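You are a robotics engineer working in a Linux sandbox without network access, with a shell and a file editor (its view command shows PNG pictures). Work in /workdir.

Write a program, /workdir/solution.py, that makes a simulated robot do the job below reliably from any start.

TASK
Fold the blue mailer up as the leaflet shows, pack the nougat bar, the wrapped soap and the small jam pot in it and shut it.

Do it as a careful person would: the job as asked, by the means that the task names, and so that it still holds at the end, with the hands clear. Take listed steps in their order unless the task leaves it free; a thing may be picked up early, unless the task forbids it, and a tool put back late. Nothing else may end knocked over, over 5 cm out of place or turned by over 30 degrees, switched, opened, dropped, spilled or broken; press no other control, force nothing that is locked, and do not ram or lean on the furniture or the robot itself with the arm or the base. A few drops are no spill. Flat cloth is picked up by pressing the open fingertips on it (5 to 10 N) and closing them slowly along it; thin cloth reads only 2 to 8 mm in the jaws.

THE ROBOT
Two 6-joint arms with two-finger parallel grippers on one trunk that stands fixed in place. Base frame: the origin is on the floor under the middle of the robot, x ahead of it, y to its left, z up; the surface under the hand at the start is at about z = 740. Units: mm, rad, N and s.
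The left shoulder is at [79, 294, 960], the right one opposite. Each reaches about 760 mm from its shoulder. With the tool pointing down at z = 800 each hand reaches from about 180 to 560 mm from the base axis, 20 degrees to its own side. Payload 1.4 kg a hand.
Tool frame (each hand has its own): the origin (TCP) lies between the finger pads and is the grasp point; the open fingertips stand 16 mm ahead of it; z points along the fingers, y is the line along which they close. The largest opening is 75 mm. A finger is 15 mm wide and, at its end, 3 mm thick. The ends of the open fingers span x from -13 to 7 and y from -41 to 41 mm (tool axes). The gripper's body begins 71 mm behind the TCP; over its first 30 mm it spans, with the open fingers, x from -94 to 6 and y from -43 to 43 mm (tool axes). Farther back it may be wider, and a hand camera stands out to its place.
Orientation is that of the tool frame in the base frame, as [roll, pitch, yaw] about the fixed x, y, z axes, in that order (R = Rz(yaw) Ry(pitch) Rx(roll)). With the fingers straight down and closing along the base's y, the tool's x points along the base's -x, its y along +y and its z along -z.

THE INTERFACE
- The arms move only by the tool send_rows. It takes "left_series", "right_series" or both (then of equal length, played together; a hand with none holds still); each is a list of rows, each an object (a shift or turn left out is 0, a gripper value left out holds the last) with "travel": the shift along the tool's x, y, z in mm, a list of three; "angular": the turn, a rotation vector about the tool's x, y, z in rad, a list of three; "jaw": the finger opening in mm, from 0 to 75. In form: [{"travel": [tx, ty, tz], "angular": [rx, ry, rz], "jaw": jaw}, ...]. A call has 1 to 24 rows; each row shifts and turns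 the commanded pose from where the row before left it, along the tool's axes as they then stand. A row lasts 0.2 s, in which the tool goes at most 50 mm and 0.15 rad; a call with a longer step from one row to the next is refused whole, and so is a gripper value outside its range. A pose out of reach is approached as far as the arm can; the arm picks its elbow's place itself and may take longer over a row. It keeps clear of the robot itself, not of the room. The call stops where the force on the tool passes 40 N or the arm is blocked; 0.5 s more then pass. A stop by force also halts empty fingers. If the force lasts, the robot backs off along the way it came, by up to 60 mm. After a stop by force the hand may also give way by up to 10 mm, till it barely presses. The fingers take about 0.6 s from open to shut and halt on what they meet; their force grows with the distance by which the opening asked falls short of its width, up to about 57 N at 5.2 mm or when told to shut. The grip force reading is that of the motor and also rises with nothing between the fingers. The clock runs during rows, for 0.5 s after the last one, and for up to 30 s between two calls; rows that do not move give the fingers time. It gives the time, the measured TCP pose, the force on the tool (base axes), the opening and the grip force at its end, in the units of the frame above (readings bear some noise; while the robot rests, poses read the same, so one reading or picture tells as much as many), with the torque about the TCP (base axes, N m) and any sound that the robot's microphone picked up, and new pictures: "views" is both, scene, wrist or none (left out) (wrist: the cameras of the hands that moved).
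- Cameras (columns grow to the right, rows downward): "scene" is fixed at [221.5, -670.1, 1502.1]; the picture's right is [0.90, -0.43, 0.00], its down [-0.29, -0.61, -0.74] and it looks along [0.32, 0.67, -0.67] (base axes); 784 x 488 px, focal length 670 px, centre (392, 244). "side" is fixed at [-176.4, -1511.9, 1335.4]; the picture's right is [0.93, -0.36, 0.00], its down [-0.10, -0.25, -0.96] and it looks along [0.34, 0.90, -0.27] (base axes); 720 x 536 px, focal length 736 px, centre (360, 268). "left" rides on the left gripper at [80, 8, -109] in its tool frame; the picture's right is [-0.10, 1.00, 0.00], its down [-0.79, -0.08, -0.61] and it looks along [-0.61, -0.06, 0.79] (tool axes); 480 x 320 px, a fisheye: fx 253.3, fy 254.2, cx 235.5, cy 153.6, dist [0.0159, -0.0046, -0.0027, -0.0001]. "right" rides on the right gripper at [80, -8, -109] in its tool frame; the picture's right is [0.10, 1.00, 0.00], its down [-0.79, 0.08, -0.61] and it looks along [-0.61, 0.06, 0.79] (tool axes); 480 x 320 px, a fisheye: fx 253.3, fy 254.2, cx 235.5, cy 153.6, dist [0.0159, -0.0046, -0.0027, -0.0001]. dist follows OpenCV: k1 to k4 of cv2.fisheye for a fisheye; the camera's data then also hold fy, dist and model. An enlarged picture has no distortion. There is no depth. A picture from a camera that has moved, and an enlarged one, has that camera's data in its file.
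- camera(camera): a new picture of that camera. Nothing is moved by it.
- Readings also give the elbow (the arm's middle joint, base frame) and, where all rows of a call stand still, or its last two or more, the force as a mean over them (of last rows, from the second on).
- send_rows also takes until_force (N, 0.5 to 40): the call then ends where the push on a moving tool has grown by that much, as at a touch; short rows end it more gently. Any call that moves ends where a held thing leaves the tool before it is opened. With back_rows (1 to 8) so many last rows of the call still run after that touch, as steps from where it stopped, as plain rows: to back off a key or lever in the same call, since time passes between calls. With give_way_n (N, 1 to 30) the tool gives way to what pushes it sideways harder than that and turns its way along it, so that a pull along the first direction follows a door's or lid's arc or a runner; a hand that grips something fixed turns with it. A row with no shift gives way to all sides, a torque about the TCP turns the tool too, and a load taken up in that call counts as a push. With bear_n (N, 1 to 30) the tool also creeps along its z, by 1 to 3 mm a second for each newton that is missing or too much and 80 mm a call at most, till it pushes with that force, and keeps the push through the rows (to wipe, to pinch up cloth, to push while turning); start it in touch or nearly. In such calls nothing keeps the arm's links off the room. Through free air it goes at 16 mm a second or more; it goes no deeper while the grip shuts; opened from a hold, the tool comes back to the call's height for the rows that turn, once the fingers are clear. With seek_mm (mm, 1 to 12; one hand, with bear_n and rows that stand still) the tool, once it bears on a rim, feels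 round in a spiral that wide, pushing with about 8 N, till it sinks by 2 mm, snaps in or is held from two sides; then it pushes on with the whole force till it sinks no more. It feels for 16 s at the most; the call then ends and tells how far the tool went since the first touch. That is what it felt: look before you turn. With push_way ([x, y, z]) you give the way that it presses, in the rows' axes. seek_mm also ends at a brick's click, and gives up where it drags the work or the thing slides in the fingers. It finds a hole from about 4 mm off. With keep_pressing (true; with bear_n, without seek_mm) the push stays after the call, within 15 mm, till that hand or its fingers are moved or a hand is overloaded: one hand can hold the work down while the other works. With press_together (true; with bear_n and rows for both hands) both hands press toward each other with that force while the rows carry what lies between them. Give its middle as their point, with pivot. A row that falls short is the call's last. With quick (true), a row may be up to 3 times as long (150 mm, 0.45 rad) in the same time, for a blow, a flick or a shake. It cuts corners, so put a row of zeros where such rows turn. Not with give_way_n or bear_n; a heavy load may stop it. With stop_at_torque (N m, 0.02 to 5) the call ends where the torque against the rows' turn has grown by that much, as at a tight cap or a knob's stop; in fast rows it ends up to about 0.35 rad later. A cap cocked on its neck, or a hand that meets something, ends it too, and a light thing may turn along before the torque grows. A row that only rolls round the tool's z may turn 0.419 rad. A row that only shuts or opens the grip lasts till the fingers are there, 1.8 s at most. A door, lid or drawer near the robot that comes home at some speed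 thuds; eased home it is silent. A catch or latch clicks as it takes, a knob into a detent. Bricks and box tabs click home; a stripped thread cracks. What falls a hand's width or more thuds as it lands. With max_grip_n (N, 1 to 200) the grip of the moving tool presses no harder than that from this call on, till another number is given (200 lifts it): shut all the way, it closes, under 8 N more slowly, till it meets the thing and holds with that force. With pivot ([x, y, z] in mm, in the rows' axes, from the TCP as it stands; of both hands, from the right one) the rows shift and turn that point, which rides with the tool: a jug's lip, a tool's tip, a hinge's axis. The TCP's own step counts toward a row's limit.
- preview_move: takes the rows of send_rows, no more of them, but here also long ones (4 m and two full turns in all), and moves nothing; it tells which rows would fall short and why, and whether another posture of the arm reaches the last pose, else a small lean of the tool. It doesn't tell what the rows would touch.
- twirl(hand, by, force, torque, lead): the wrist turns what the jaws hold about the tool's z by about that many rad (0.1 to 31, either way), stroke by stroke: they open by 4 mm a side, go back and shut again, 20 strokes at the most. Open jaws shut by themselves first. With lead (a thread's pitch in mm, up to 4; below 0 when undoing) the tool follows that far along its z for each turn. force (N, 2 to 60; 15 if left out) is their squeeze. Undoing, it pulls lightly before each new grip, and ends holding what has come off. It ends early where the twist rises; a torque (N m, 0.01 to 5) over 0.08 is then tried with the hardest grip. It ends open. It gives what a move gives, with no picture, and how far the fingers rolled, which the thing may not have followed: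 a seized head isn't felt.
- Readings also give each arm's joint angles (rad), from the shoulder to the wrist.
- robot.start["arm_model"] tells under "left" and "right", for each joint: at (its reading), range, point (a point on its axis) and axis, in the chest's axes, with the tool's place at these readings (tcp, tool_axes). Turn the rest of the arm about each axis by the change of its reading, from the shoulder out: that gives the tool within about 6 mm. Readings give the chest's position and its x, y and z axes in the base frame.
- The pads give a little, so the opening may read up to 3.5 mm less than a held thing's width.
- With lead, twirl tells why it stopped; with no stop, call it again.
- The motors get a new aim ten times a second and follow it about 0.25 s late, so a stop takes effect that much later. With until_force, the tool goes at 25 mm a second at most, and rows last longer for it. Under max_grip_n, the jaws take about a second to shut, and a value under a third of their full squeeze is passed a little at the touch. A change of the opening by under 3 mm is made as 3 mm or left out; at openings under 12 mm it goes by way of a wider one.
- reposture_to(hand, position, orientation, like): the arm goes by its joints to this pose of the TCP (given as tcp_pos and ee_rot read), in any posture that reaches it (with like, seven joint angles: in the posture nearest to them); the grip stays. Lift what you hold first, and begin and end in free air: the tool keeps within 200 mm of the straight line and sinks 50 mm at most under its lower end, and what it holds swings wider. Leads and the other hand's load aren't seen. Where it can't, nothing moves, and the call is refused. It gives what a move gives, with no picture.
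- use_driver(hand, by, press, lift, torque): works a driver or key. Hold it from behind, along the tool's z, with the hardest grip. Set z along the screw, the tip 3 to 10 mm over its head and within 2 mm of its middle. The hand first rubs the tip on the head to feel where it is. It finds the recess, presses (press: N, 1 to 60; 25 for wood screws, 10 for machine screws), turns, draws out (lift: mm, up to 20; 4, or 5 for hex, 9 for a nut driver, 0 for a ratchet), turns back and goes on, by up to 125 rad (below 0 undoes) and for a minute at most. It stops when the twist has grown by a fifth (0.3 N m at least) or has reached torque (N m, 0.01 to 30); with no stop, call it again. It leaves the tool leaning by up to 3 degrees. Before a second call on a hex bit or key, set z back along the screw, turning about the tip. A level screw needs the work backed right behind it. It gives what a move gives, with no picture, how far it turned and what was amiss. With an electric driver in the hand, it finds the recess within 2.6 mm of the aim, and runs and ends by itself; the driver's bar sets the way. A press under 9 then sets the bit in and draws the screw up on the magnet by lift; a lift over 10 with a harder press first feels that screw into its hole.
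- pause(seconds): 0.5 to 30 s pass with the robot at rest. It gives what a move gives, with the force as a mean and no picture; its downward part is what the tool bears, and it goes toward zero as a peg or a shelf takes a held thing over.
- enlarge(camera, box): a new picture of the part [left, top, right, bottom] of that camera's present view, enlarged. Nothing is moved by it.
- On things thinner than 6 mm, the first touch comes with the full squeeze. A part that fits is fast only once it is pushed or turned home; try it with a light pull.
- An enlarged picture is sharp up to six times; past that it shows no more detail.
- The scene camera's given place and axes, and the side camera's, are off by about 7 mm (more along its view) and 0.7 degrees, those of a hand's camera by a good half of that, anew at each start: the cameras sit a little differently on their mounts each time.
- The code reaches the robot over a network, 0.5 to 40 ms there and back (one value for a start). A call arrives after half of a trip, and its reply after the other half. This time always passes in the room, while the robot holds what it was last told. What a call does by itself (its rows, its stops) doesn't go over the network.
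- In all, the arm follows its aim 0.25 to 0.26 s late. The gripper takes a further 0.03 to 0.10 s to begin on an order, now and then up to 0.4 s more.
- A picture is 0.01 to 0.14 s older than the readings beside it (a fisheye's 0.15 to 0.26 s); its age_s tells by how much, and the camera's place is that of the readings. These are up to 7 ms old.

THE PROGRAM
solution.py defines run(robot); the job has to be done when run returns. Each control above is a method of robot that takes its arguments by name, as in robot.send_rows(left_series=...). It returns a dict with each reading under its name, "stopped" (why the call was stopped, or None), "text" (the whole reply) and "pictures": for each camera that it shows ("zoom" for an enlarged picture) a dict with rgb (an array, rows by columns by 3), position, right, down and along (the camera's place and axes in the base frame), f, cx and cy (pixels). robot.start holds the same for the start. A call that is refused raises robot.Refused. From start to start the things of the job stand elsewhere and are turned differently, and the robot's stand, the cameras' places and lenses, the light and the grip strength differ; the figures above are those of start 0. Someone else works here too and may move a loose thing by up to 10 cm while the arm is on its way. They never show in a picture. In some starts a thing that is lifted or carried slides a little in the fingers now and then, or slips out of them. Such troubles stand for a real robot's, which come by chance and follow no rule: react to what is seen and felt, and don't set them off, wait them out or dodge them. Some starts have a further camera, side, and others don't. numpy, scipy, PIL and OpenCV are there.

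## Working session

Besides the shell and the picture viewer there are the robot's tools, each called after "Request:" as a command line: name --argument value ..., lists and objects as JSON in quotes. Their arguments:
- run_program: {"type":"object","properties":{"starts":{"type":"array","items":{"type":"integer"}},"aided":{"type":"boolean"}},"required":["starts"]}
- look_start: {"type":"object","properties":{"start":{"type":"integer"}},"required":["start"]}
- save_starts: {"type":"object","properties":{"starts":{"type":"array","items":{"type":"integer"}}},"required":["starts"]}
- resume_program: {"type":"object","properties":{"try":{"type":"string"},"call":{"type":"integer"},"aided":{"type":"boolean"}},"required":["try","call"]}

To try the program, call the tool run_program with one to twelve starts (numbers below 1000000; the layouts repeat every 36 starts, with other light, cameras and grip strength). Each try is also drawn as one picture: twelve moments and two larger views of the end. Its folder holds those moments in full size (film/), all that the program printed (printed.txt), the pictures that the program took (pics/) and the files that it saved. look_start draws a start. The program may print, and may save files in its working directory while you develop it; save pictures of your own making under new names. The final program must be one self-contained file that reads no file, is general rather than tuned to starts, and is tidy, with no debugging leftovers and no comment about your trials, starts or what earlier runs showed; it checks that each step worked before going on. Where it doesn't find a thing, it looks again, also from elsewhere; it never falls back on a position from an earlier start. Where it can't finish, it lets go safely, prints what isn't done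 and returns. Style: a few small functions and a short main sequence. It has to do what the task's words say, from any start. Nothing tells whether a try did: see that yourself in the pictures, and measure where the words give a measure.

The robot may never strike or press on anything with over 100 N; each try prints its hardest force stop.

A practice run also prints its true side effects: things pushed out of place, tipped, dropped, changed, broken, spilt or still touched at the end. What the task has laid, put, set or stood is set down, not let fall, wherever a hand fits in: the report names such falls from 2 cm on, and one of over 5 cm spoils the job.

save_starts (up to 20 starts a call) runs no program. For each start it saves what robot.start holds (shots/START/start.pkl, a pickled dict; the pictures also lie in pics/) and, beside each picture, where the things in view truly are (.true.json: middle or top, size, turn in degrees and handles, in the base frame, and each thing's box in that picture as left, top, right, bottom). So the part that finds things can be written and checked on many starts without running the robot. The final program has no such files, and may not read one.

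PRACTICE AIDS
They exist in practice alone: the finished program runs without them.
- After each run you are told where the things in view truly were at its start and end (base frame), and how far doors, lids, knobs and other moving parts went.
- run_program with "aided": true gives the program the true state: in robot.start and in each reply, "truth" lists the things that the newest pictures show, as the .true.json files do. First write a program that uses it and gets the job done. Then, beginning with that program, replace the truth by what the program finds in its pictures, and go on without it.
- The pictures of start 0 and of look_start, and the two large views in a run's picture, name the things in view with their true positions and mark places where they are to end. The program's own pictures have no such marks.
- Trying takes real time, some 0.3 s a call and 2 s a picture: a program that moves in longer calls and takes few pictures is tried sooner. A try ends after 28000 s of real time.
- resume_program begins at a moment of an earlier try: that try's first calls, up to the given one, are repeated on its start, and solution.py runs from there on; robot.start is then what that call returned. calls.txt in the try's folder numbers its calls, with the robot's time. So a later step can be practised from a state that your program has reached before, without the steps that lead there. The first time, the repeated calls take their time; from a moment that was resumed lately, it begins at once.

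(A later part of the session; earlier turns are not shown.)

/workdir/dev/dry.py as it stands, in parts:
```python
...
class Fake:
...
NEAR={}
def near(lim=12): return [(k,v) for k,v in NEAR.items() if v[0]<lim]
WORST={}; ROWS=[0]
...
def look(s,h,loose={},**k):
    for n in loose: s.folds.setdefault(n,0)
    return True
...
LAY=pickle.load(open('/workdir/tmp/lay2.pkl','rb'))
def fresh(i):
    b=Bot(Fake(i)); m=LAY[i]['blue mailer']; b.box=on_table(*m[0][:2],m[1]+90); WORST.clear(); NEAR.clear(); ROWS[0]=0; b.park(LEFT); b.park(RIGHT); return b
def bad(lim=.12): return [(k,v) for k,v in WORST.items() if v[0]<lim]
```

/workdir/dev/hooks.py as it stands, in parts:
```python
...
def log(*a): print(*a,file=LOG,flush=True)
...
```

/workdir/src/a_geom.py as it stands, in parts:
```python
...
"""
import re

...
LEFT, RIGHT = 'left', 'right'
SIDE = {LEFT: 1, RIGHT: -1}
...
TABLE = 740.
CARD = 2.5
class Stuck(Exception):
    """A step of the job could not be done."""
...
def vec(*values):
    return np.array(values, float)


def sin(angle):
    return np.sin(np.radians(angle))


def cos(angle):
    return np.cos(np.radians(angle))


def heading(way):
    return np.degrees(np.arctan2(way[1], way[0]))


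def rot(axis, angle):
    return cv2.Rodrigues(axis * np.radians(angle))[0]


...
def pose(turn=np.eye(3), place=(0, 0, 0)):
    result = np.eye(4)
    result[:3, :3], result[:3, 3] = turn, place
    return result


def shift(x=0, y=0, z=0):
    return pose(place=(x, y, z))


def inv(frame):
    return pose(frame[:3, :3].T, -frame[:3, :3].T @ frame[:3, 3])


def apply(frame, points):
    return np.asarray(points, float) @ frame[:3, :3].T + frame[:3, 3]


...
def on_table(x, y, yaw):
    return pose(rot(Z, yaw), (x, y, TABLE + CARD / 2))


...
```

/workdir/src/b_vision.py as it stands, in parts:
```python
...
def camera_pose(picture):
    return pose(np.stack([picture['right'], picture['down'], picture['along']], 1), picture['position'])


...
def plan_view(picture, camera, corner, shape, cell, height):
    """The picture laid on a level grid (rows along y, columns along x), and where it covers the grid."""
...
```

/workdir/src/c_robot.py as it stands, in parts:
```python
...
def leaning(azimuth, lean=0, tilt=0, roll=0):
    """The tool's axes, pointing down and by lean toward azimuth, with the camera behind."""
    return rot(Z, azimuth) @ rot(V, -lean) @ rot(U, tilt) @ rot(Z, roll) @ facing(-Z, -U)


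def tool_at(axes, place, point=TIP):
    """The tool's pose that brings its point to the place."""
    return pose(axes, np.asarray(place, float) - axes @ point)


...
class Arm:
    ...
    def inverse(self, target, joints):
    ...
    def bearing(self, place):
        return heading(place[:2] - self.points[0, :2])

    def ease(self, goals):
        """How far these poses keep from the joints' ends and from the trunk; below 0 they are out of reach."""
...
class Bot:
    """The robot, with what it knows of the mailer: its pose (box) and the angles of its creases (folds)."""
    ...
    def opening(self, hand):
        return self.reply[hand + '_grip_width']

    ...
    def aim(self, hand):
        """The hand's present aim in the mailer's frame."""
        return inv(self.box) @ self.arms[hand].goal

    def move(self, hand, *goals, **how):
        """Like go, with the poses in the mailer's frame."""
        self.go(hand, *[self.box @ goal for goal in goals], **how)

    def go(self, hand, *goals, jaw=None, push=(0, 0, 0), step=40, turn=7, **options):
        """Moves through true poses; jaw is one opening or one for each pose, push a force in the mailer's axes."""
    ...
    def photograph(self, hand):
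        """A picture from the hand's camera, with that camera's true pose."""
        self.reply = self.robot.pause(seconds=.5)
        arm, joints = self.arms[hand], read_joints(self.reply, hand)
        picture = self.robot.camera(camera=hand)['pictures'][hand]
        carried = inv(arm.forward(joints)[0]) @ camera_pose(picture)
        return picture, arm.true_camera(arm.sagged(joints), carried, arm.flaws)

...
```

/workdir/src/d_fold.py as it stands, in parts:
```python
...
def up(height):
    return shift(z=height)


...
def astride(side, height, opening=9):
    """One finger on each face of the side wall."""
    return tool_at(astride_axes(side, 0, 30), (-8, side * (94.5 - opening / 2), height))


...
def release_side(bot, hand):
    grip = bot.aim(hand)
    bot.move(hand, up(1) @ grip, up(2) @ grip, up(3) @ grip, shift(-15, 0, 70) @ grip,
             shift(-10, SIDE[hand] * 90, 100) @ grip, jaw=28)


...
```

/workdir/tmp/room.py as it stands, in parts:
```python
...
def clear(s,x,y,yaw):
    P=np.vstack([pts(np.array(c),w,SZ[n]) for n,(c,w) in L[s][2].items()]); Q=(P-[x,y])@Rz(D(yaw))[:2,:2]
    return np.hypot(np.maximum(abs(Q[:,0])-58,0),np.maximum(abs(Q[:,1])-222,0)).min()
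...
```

```bash
cd /workdir; cat > tmp/d3.py <<'E'
exec(open('/workdir/dev/dry.py').read())
b=fresh(1); a=b.arms[LEFT]; o=a.points[0]; print(o)
def ok(T):
    q,e=a.inverse(T,vec(.3,1,1,.3,1.57,0)); return e<.3 and q[2]>.15
for lean in (0,15,30,40,48,55,60,70,80,90):
    r=400
    while ok(tool_at(leaning(-25,lean),(o[0]+r*cos(25),o[1]-r*sin(25),757))): r+=4
    print(lean,r,end='; ')
print()
for i in range(36):
    out=[]
    for n,size in(('nougat bar',(85,30)),('wrapped soap',(58,40)),('small jam pot',(30,30))):
        c,yaw=LAY[i][n][:2]; c=np.array(c); d=norm(c[:2]-o[:2]); dl=(yaw-a.bearing(c)+90)%180-90
        if d>560: out.append(f"{n[:4]} d{d:.0f} ang{dl:.0f} near{d-size[0]/2*cos(dl)-size[1]/2*abs(sin(dl)):.0f}")
    if out: print(i,out)
E
python3 tmp/d3.py
```

```text
[ 60.  300.1 919.2]
0 492; 15 560; 30 628; 40 672; 48 700; 55 724; 60 736; 70 400; 80 400; 90 400; 
1 ['noug d577 ang-58 near542']
5 ['noug d595 ang-16 near550', 'smal d581 ang-70 near562']
6 ['noug d617 ang43 near576']
8 ['wrap d672 ang-22 near638', 'smal d639 ang50 near618']
10 ['noug d730 ang-53 near692']
11 ['wrap d658 ang-63 near627', 'smal d570 ang32 near550']
12 ['noug d657 ang32 near613']
13 ['noug d578 ang5 near535']
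14 ['noug d608 ang-13 near563']
17 ['wrap d696 ang81 near672']
19 ['smal d567 ang30 near547']
21 ['noug d597 ang28 near553']
23 ['wrap d574 ang81 near550']
24 ['noug d715 ang-44 near674']
26 ['noug d651 ang15 near606']
28 ['wrap d696 ang-33 near661']
29 ['noug d706 ang26 near661']
31 ['noug d567 ang-2 near524']
33 ['wrap d602 ang74 near574']
34 ['wrap d600 ang-52 near567']
35 ['noug d718 ang-51 near679', 'smal d574 ang20 near554']
```

```bash
cd /workdir; cat > src/e_pack.py <<'E'
# ---------------------------------------------------------------- the goods

Good = namedtuple('Good', 'name length width height tint depth grip_height grip_force slot')
GOODS = (Good('nougat bar', 85, 30, 17, vec(-.10, -.30), 17, 7, 5.5, 2),
         Good('soap', 58, 40, 20, vec(-.31, -.04), 20, 11.5, 14, 47),
         Good('jam pot', 45, 45, 30, vec(-.06, .22), 6, 15, 14, -45.5))
WOOD = vec(.25, .44)
HANDY_SPOT = vec(405, 25, TABLE)


def footprint(good):
    if good.length == good.width:
        return np.array([rot(Z, angle) @ U for angle in range(0, 360, 15)]) * good.width / 2
    return np.array([(x * good.length / 2, y * good.width / 2, 0) for x, y in ((1, 1), (-1, 1), (-1, -1), (1, -1))])


def match_good(sight, good, middle, reach, cell, yaws):
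    """The score and pose of the best match near middle: the good's tint within its outline, bare wood around."""
    picture, camera = sight
    half, count = int(70 / cell), int(reach / cell)
    colours, seen = plan_view(picture, camera, middle[:2] - cell * (half + count), (2 * (half + count) + 1,) * 2, cell,
                              good.height)
    tint = -np.diff(np.log(colours + 6))
    wood = seen & (norm(tint - WOOD, axis=-1) < .2)
    if wood.mean() < .1:
        return 0, None
    tint -= np.median(tint[wood], 0)
    share = tint @ good.tint / (good.tint @ good.tint)
    alike = np.float32(seen * np.clip(share, 0, 1) * (norm(tint - share[..., None] * good.tint, axis=-1) < .14))
    bare = np.float32(seen & (norm(tint, axis=-1) < .1))
    eye, matches = camera[:3, 3] - (*middle[:2], TABLE + good.height), []
    for yaw in yaws if good.length > good.width else yaws[:1]:
        top = footprint(good) @ rot(Z, yaw).T
        outline = np.r_[top, top + (eye - top) * good.depth / (eye[2] + good.depth)][:, :2]
        shape = np.zeros((2 * half + 1,) * 2, 'f4')
        cv2.fillConvexPoly(shape, cv2.convexHull(np.int32((outline / cell + half) * 16)), 1, shift=4)
        ring = cv2.dilate(shape, np.ones((int(8 / cell) * 2 + 1,) * 2, 'u1')) - shape
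        scores = (cv2.matchTemplate(alike, shape / shape.sum() - ring / ring.sum(), cv2.TM_CCORR)
                  * (.4 + .6 * cv2.matchTemplate(bare, ring / ring.sum(), cv2.TM_CCORR)))
        _, score, _, place = cv2.minMaxLoc(scores)
        matches.append((score, *(middle[:2] + cell * (vec(*place) - count)), yaw))
    score, x, y, yaw = max(matches)
    return score, pose(rot(Z, yaw), (x, y, TABLE))


def find_good(sight, good, middles):
    """The score and pose of the good within some 60 mm of any of these places."""
    score, place = max((match_good(sight, good, middle, 60, 3, np.arange(0, 180, 10)) for middle in middles),
                       key=lambda match: match[0])
    if score > 0:
        score, place = match_good(sight, good, place[:3, 3], 14, 1, heading(place[:, 0]) + np.arange(-12, 12.1, 1.5))
    return score, place


def around(middle, along, across):
    return [middle + (x, y, 0) for x in along for y in across]


def survey_goods(bot, goods, height):
    """Looks over the table from several places; gives the pose of each good that was found."""
    best = {good.name: (.3, None) for good in goods}
    for x, y, azimuth, lean in (270, 200, -20, 0), (400, 200, -60, 5), (500, 90, -10, 15), (380, 20, -80, 10):
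        bot.go(LEFT, tool_at(leaning(azimuth, lean), (x, y, TABLE + height)), jaw=75, max_grip_n=200)
        sight = bot.photograph(LEFT)
        for good in goods:
            match = find_good(sight, good, around(vec(200, -130, TABLE), range(0, 601, 100), range(0, 501, 100)))
            best[good.name] = max(best[good.name], match, key=lambda match: match[0])
        if min(score for score, _ in best.values()) > .55:
            break
    return {name: place for name, (_, place) in best.items() if place is not None}


def hand_is_clear(bot, goal, others):
    """Whether the open hand keeps off the tray and the other goods at that pose."""
    hull = apply(inv(bot.box) @ goal, [(x, y, z) for x, z in ((-100, -55), (10, -55), (55, -90), (100, -110))
                                       for y in (-45, 45)])
    tips = apply(goal, [(x, y, 10) for x in (-18, 12) for y in (-36, 36)])
    return (not np.all(abs(hull[:, :2]) < (70, 140), 1).any()
            and not any(np.all(abs(apply(inv(place), tips)[:, :2]) < (good.length / 2, good.width / 2), 1).any()
                        for good, place in others))


def hover_over(goal):
    return up(45) @ goal @ up(-30)


def plan_grasp(bot, good, place, others):
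    """A grasp from which the good can be set into its slot: the poses for taking and for leaving it."""
    arm, middle = bot.arms[LEFT], place[:3, 3]
    bearing = arm.bearing(middle)
    turns = (0, -30, 30, -60, 60, -90) if good.length == good.width else [(heading(place[:, 0]) - bearing + 90) % 180 - 90]
    for lean in 32, 27, 37, 22:
        u = 1.6 * (lean - 32)
        ahead = np.clip(5 - u, -(good.length - good.width) / 2, (good.length - good.width) / 2)
        for turn in turns:
            take = pose(rot(Z, bearing + turn), middle) @ tool_at(leaning(0, lean), (-ahead, 0, good.grip_height))
            if arm.ease([hover_over(take), take]) > .1 and hand_is_clear(bot, take, others):
                return take, tool_at(leaning(0, lean), (u, good.slot, good.grip_height + CARD / 2 + .5))


def plan_drag(bot, good, place):
    """Poses for the shut fingers on the good's top, here and at a spot where it is easy to take."""
    arm, middle = bot.arms[LEFT], place[:3, 3]
    nearer = -place[:3, 0] * np.sign(place[:3, 0] @ (middle - arm.points[0]))
    plans = []
    for along in 0, good.length / 2 - 13:
        for turn, lean in (0, 25), (0, 38), (0, 46), (0, 10), (-45, 10), (0, 51):
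            top = nearer * along + good.height * Z
            plans.append([tool_at(leaning(arm.bearing(spot) + turn, tilt), spot + top, (5, 0, 16))
                          for spot, tilt in ((middle, lean), (HANDY_SPOT, min(lean, 38)))])
    return max(plans, key=lambda plan: min(.12, arm.ease([up(45) @ plan[0], *plan])))


def see_again(bot, good, place):
    """The good's pose from a close look, or None if it is gone."""
    score, place = find_good(bot.photograph(LEFT), good, around(place[:3, 3], (0, -70, 70), (0, -70, 70)))
    return place if score > .3 else None


def stayed(before, after):
    return abs(after[:2, 3] - before[:2, 3]).max() < 12 and abs(after[:, 0] @ before[:, 1]) < sin(10)


def drag(bot, start, end):
    """Slides a good over the table with the fingertips on its top."""
    bot.go(LEFT, up(20) @ start, up(6) @ start, jaw=0)
    bot.go(LEFT, start, step=2, push=-3.5 * Z)
    bot.go(LEFT, end, step=12, turn=3, push=-3.5 * Z)
    bot.go(LEFT, up(60) @ end, step=20)


def pack(bot, good, take, leave):
    """Takes the good, carries it low to the tray and sets it down in its slot; tells whether it got there."""
    def holding():
        return bot.opening(LEFT) > 12

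    bot.go(LEFT, up(30) @ take, take, jaw=min(75, good.width + 22), step=15)
    bot.go(LEFT, *[up(k / 10) @ take for k in range(7)], jaw=0, max_grip_n=good.grip_force)
    if holding():
        bot.go(LEFT, up(36) @ take, step=12)
    if holding():
        bot.go(LEFT, bot.box @ shift(-115, 60 - good.slot, 36) @ leave, step=25, turn=6)
    if holding():
        bot.move(LEFT, shift(-105, 0, 75) @ leave, step=25)
        bot.look(LEFT, {'lid': 2})
        bot.move(LEFT, up(75) @ leave, step=20)
    if holding():
        bot.move(LEFT, up(8) @ leave, step=12)
        bot.move(LEFT, leave, leave, step=3)
    arrived = holding()
    goal = bot.aim(LEFT)
    bot.move(LEFT, goal, goal, goal, up(10) @ goal, jaw=bot.opening(LEFT) + 8, step=5)
    bot.move(LEFT, up(110) @ goal, shift(-80, 40, 130) @ goal, step=25)
    return arrived


def pack_goods(bot):
    """Packs the goods, those first that can be taken as they lie."""
    left, places = list(GOODS), {}
    for attempt in range(16):
        if any(good.name not in places for good in left):
            places.update(survey_goods(bot, [good for good in left if good.name not in places], 200 + attempt % 3 * 25))
        known = sorted(((good, places[good.name]) for good in left if good.name in places),
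                       key=lambda pair: norm(pair[1][:3, 3] - bot.arms[LEFT].points[0]))
        if not known:
            continue

        def grasp_of(good, place):
            return plan_grasp(bot, good, place, [pair for pair in known if pair[0] is not good])

        good, place = next((pair for pair in known if grasp_of(*pair)), known[0])
        grasp = grasp_of(good, place)
        bot.go(LEFT, hover_over(grasp[0]) if grasp else up(45) @ plan_drag(bot, good, place)[0], jaw=75, max_grip_n=200)
        del places[good.name]
        now = see_again(bot, good, place)
        if now is not None and not stayed(place, now):
            places[good.name] = now
        elif now is not None and grasp:
            if pack(bot, good, *(grasp_of(good, now) or grasp)):
                left = [other for other in left if other is not good]
        elif now is not None:
            drag(bot, *plan_drag(bot, good, now))
        if not left:
            return
    raise Stuck('not packed: ' + ', '.join(good.name for good in left))


E
sed -i 's/^import re$/import re\nfrom collections import namedtuple/' src/a_geom.py
cat > tmp/g1.py <<'E'
exec(open('/workdir/dev/dry.py').read())
import time
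N={'nougat bar':'nougat bar','soap':'wrapped soap','jam pot':'small jam pot'}
for i in range(36):
    st=Fake(i).start; p=st['pictures']['left']; sight=p,camera_pose(p); out=[]; t=time.time()
    for g in GOODS:
        s,P=find_good(sight,g,around(vec(200, -130, TABLE), range(0, 601, 100), range(0, 501, 100))); c,yaw=LAY[i][N[g.name]][:2]
        e=norm(P[:2,3]-c[:2]); out.append(f"{s:.2f} {'BAD' if e>45 else '   '}{e:4.0f} {(heading(P[:,0])-yaw+90)%180-90 if g.length>45 else 0:3.0f}")
    print(i,' | '.join(out),f'{time.time()-t:.1f}')
E
python3 tmp/g1.py
```

```text
0 0.83       8   1 | 0.78       4   2 | 0.67       0   0 2.1
1 0.70      11   2 | 0.76      10   2 | 0.74      13   0 2.2
2 0.79      24   1 | 0.79      15   1 | 0.12 BAD 225   0 1.7
3 0.80      19   0 | 0.74      18   0 | 0.70      18   0 2.0
4 0.72      18  -0 | 0.75      19  -3 | 0.52      18   0 2.0
5 0.33 BAD 368 -50 | 0.64 BAD  58   2 | 0.41 BAD  68   0 2.0
6 0.49      20   2 | 0.73      14   0 | 0.37      15   0 1.8
7 0.78      37   6 | 0.66 BAD  54  -2 | 0.54      34   0 2.0
8 0.78 BAD  58   4 | 0.27 BAD  74   1 | 0.12 BAD 437   0 1.6
9 0.82       8  -1 | 0.12 BAD 338  23 | 0.77       8   0 2.0
10 0.62 BAD  87  -6 | 0.73 BAD  63  -8 | 0.50 BAD  64   0 2.2
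11 0.63      39  -2 | 0.48 BAD  79  20 | 0.59 BAD  55   0 2.1
12 0.63      41   2 | 0.67      26  -4 | 0.68      19   0 2.1
13 0.82       6  -2 | 0.72      10   2 | 0.18      27   0 2.0
14 0.63      34  -0 | 0.77      18  -2 | 0.64      26   0 2.1
15 0.67      43   4 | 0.32 BAD 260  10 | 0.47 BAD  50   0 2.3
16 0.73      10   1 | 0.65      16   4 | 0.72      10   0 2.1
17 0.74      37  -6 | 0.57 BAD  51   4 | 0.55      30   0 2.3
18 0.81       4   4 | 0.79       9   2 | 0.76      13   0 1.7
19 0.78      13  -0 | 0.82      11   2 | 0.52      12   0 2.2
20 0.82      12  -0 | 0.74      17   2 | 0.63      11   0 1.8
21 0.69      10   2 | 0.61       6   2 | 0.58       9   0 2.2
22 0.38 BAD 390 -29 | 0.76      36   4 | 0.62      32   0 1.9
23 0.41      26  19 | 0.66      22   2 | 0.67      13   0 2.2
24 0.37 BAD 418  66 | 0.68      19  -8 | 0.50      14   0 2.1
25 0.83       9   0 | 0.67       6  -2 | 0.11 BAD 161   0 2.1
26 0.51      24  -8 | 0.81       2  -3 | 0.64      12   0 1.8
27 0.49      12   0 | 0.67       4  -0 | 0.55       7   0 2.2
28 0.73      16   2 | 0.60      20   2 | 0.64      17   0 2.2
29 0.74 BAD  51   4 | 0.75      22   2 | 0.48      28   0 2.2
30 0.83      10  -3 | 0.77       9  -0 | 0.63       8   0 2.0
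31 0.30 BAD 342   4 | 0.44      41  11 | 0.56      27   0 2.0
32 0.74       7   3 | 0.76      11   4 | 0.67      14   0 2.0
33 0.83      36   4 | 0.47      31  88 | 0.61      32   0 2.3
34 0.78      25   4 | 0.53 BAD  46   8 | 0.50      28   0 2.0
35 0.35 BAD 407  63 | 0.67       9  -4 | 0.48       5   0 2.0
```

```bash
cd /workdir; sed -i 's/best = {good.name: (.3, None)/best = {good.name: (.35, None)/; s/return place if score > .3 else None/return place if score > .42 else None/' src/e_pack.py
cat > tmp/d4.py <<'E'
exec(open('/workdir/dev/dry.py').read())
N={'nougat bar':'nougat bar','soap':'wrapped soap','jam pot':'small jam pot'}
Bot.photograph=lambda s,h:None
_drag,_pack=drag,pack
def drag(b,s,e):
    _drag(b,s,e); g=CUR[0]; P=TRUE[g.name]; a=b.arms[LEFT]; TRUE[g.name]=pose(rot(Z,heading(P[:,0])+a.bearing(HANDY_SPOT)-a.bearing(P[:3,3])),HANDY_SPOT); OUT.append('drag '+g.name[:4]+f' {np.degrees(np.arccos(-s[2,2])):.0f}')
def pack(b,g,t,l): OUT.append(g.name[:4]+f' {np.degrees(np.arccos(-t[2,2])):.0f}'); return _pack(b,g,t,l)
def find_good(sight,g,m): CUR[:]=[g]; return (.7 if len(m)==9 else .5),TRUE[g.name]
CUR=[]; ALL={}; AN={}
for i in range(36):
    b=fresh(i); b.box=on_table(395,-185,-40); b.folds={'front':89,'back':89,**{f'{h} {n}':90 for h in SIDE for n in('front ear','back ear','outer','top','inner')}}
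    b.move(LEFT,astride(1,150)); b.move(LEFT,astride(1,24)); WORST.clear(); NEAR.clear(); release_side(b,LEFT)
    TRUE={g.name:pose(rot(Z,LAY[i][N[g.name]][1]),(*LAY[i][N[g.name]][0][:2],TABLE)) for g in GOODS}; OUT=[]
    try: pack_goods(b)
    except Stuck as e: OUT=OUT[:5]+[str(e)]
    print(i,OUT,[(k[0],k[1],float(v[0]),v[1]) for k,v in bad(.05)],[(k[1],*v) for k,v in near(3)])
E
python3 tmp/d4.py 2>&1 | cut -c1-200
```

```text
0 ['jam  32', 'soap 32', 'noug 32'] [] []
1 ['jam  32', 'soap 32', 'noug 32'] [] []
2 ['jam  32', 'soap 32', 'noug 32'] [] []
3 ['jam  32', 'soap 32', 'noug 32'] [] []
4 ['jam  32', 'soap 32', 'noug 32'] [] []
5 ['soap 32', 'jam  32', 'noug 32'] [] []
6 ['jam  32', 'soap 32', 'noug 37'] [] []
7 ['jam  32', 'noug 32', 'soap 32'] [] []
8 ['noug 32', 'jam  32', 'drag soap 46', 'soap 32'] [('survey_goods', 63, -8.7, 'q2'), ('pack_goods', 173, -9.59, 'q2'), ('pack', 137, -6.56, 'q2'), ('pack', 138, -5.8, 'q2'), ('pack', 140, -6.3, 'q2'
9 ['jam  32', 'noug 32', 'drag soap 10', 'soap 32'] [] []
10 ['jam  32', 'soap 32', 'drag noug 10', 'noug 32'] [('pack_goods', 173, -3.21, 'q4'), ('drag', 126, -3.12, 'q4'), ('drag', 127, -3.07, 'q4'), ('drag', 128, -2.84, 'q4')] []
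11 ['noug 32', 'jam  32', 'drag soap 46', 'soap 32'] [] []
12 ['jam  32', 'soap 32', 'drag noug 46', 'noug 32'] [] []
13 ['jam  32', 'soap 32', 'noug 32'] [] []
14 ['soap 32', 'jam  32', 'noug 32'] [] []
15 ['noug 32', 'jam  32', 'soap 32'] [] []
16 ['jam  32', 'noug 32', 'soap 32'] [] []
17 ['jam  32', 'noug 32', 'drag soap 51', 'soap 32'] [] []
18 ['jam  32', 'soap 32', 'noug 32'] [] []
19 ['soap 32', 'noug 32', 'jam  32'] [] []
20 ['noug 32', 'jam  32', 'soap 32'] [] []
21 ['jam  32', 'soap 32', 'noug 32'] [] []
22 ['jam  32', 'soap 32', 'noug 32'] [] []
23 ['jam  32', 'noug 32', 'drag soap 25', 'soap 32'] [('survey_goods', 63, -8.7, 'q2'), ('pack_goods', 173, -8.23, 'q2'), ('pack', 137, -5.8, 'q2'), ('pack', 138, -4.8, 'q2'), ('pack', 140, -5.44, 'q2
24 ['jam  32', 'drag soap 25', 'soap 32', 'drag noug 51', 'noug 32'] [('survey_goods', 63, -0.98, 'q4')] []
25 ['jam  32', 'soap 32', 'noug 32'] [] []
26 ['soap 32', 'jam  32', 'noug 37'] [] []
27 ['soap 27', 'jam  32', 'noug 32'] [] []
28 ['jam  32', 'noug 32', 'drag soap 51', 'soap 32'] [] []
29 ['soap 32', 'jam  32', 'drag noug 46', 'noug 32'] [] []
30 ['jam  32', 'soap 32', 'noug 32'] [] []
31 ['jam  32', 'soap 32', 'noug 32'] [] []
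32 ['jam  32', 'soap 32', 'noug 32'] [] []
33 ['jam  32', 'noug 32', 'drag soap 38', 'soap 32'] [] []
34 ['jam  32', 'soap 37', 'drag noug 25', 'noug 32'] [] [(149, 1, 'left top'), (152, 1, 'left top')]
35 ['soap 32', 'jam  32', 'drag noug 51', 'noug 32'] [] []
```

```bash
cd /workdir; wc -l src/*.py dev/*
```

```text
   176 src/a_geom.py
   170 src/b_vision.py
   287 src/c_robot.py
   399 src/d_fold.py
   187 src/e_pack.py
    84 src/f_close.py
    41 dev/base0.py
   137 dev/bot.py
    18 dev/bot0.py
    40 dev/calib1.py
    27 dev/calib2.py
    25 dev/calib3.py
    24 dev/calib4.py
    56 dev/chk.py
    98 dev/core.py
    36 dev/dry.py
     4 dev/ed.py
    38 dev/help.py
    78 dev/hooks.py
     2 dev/lg.sh
     1 dev/mk.sh
    82 dev/ops.py
     0 dev/ops2.py
    10 dev/sheet.py
    48 dev/vis.py
  2068 total
```

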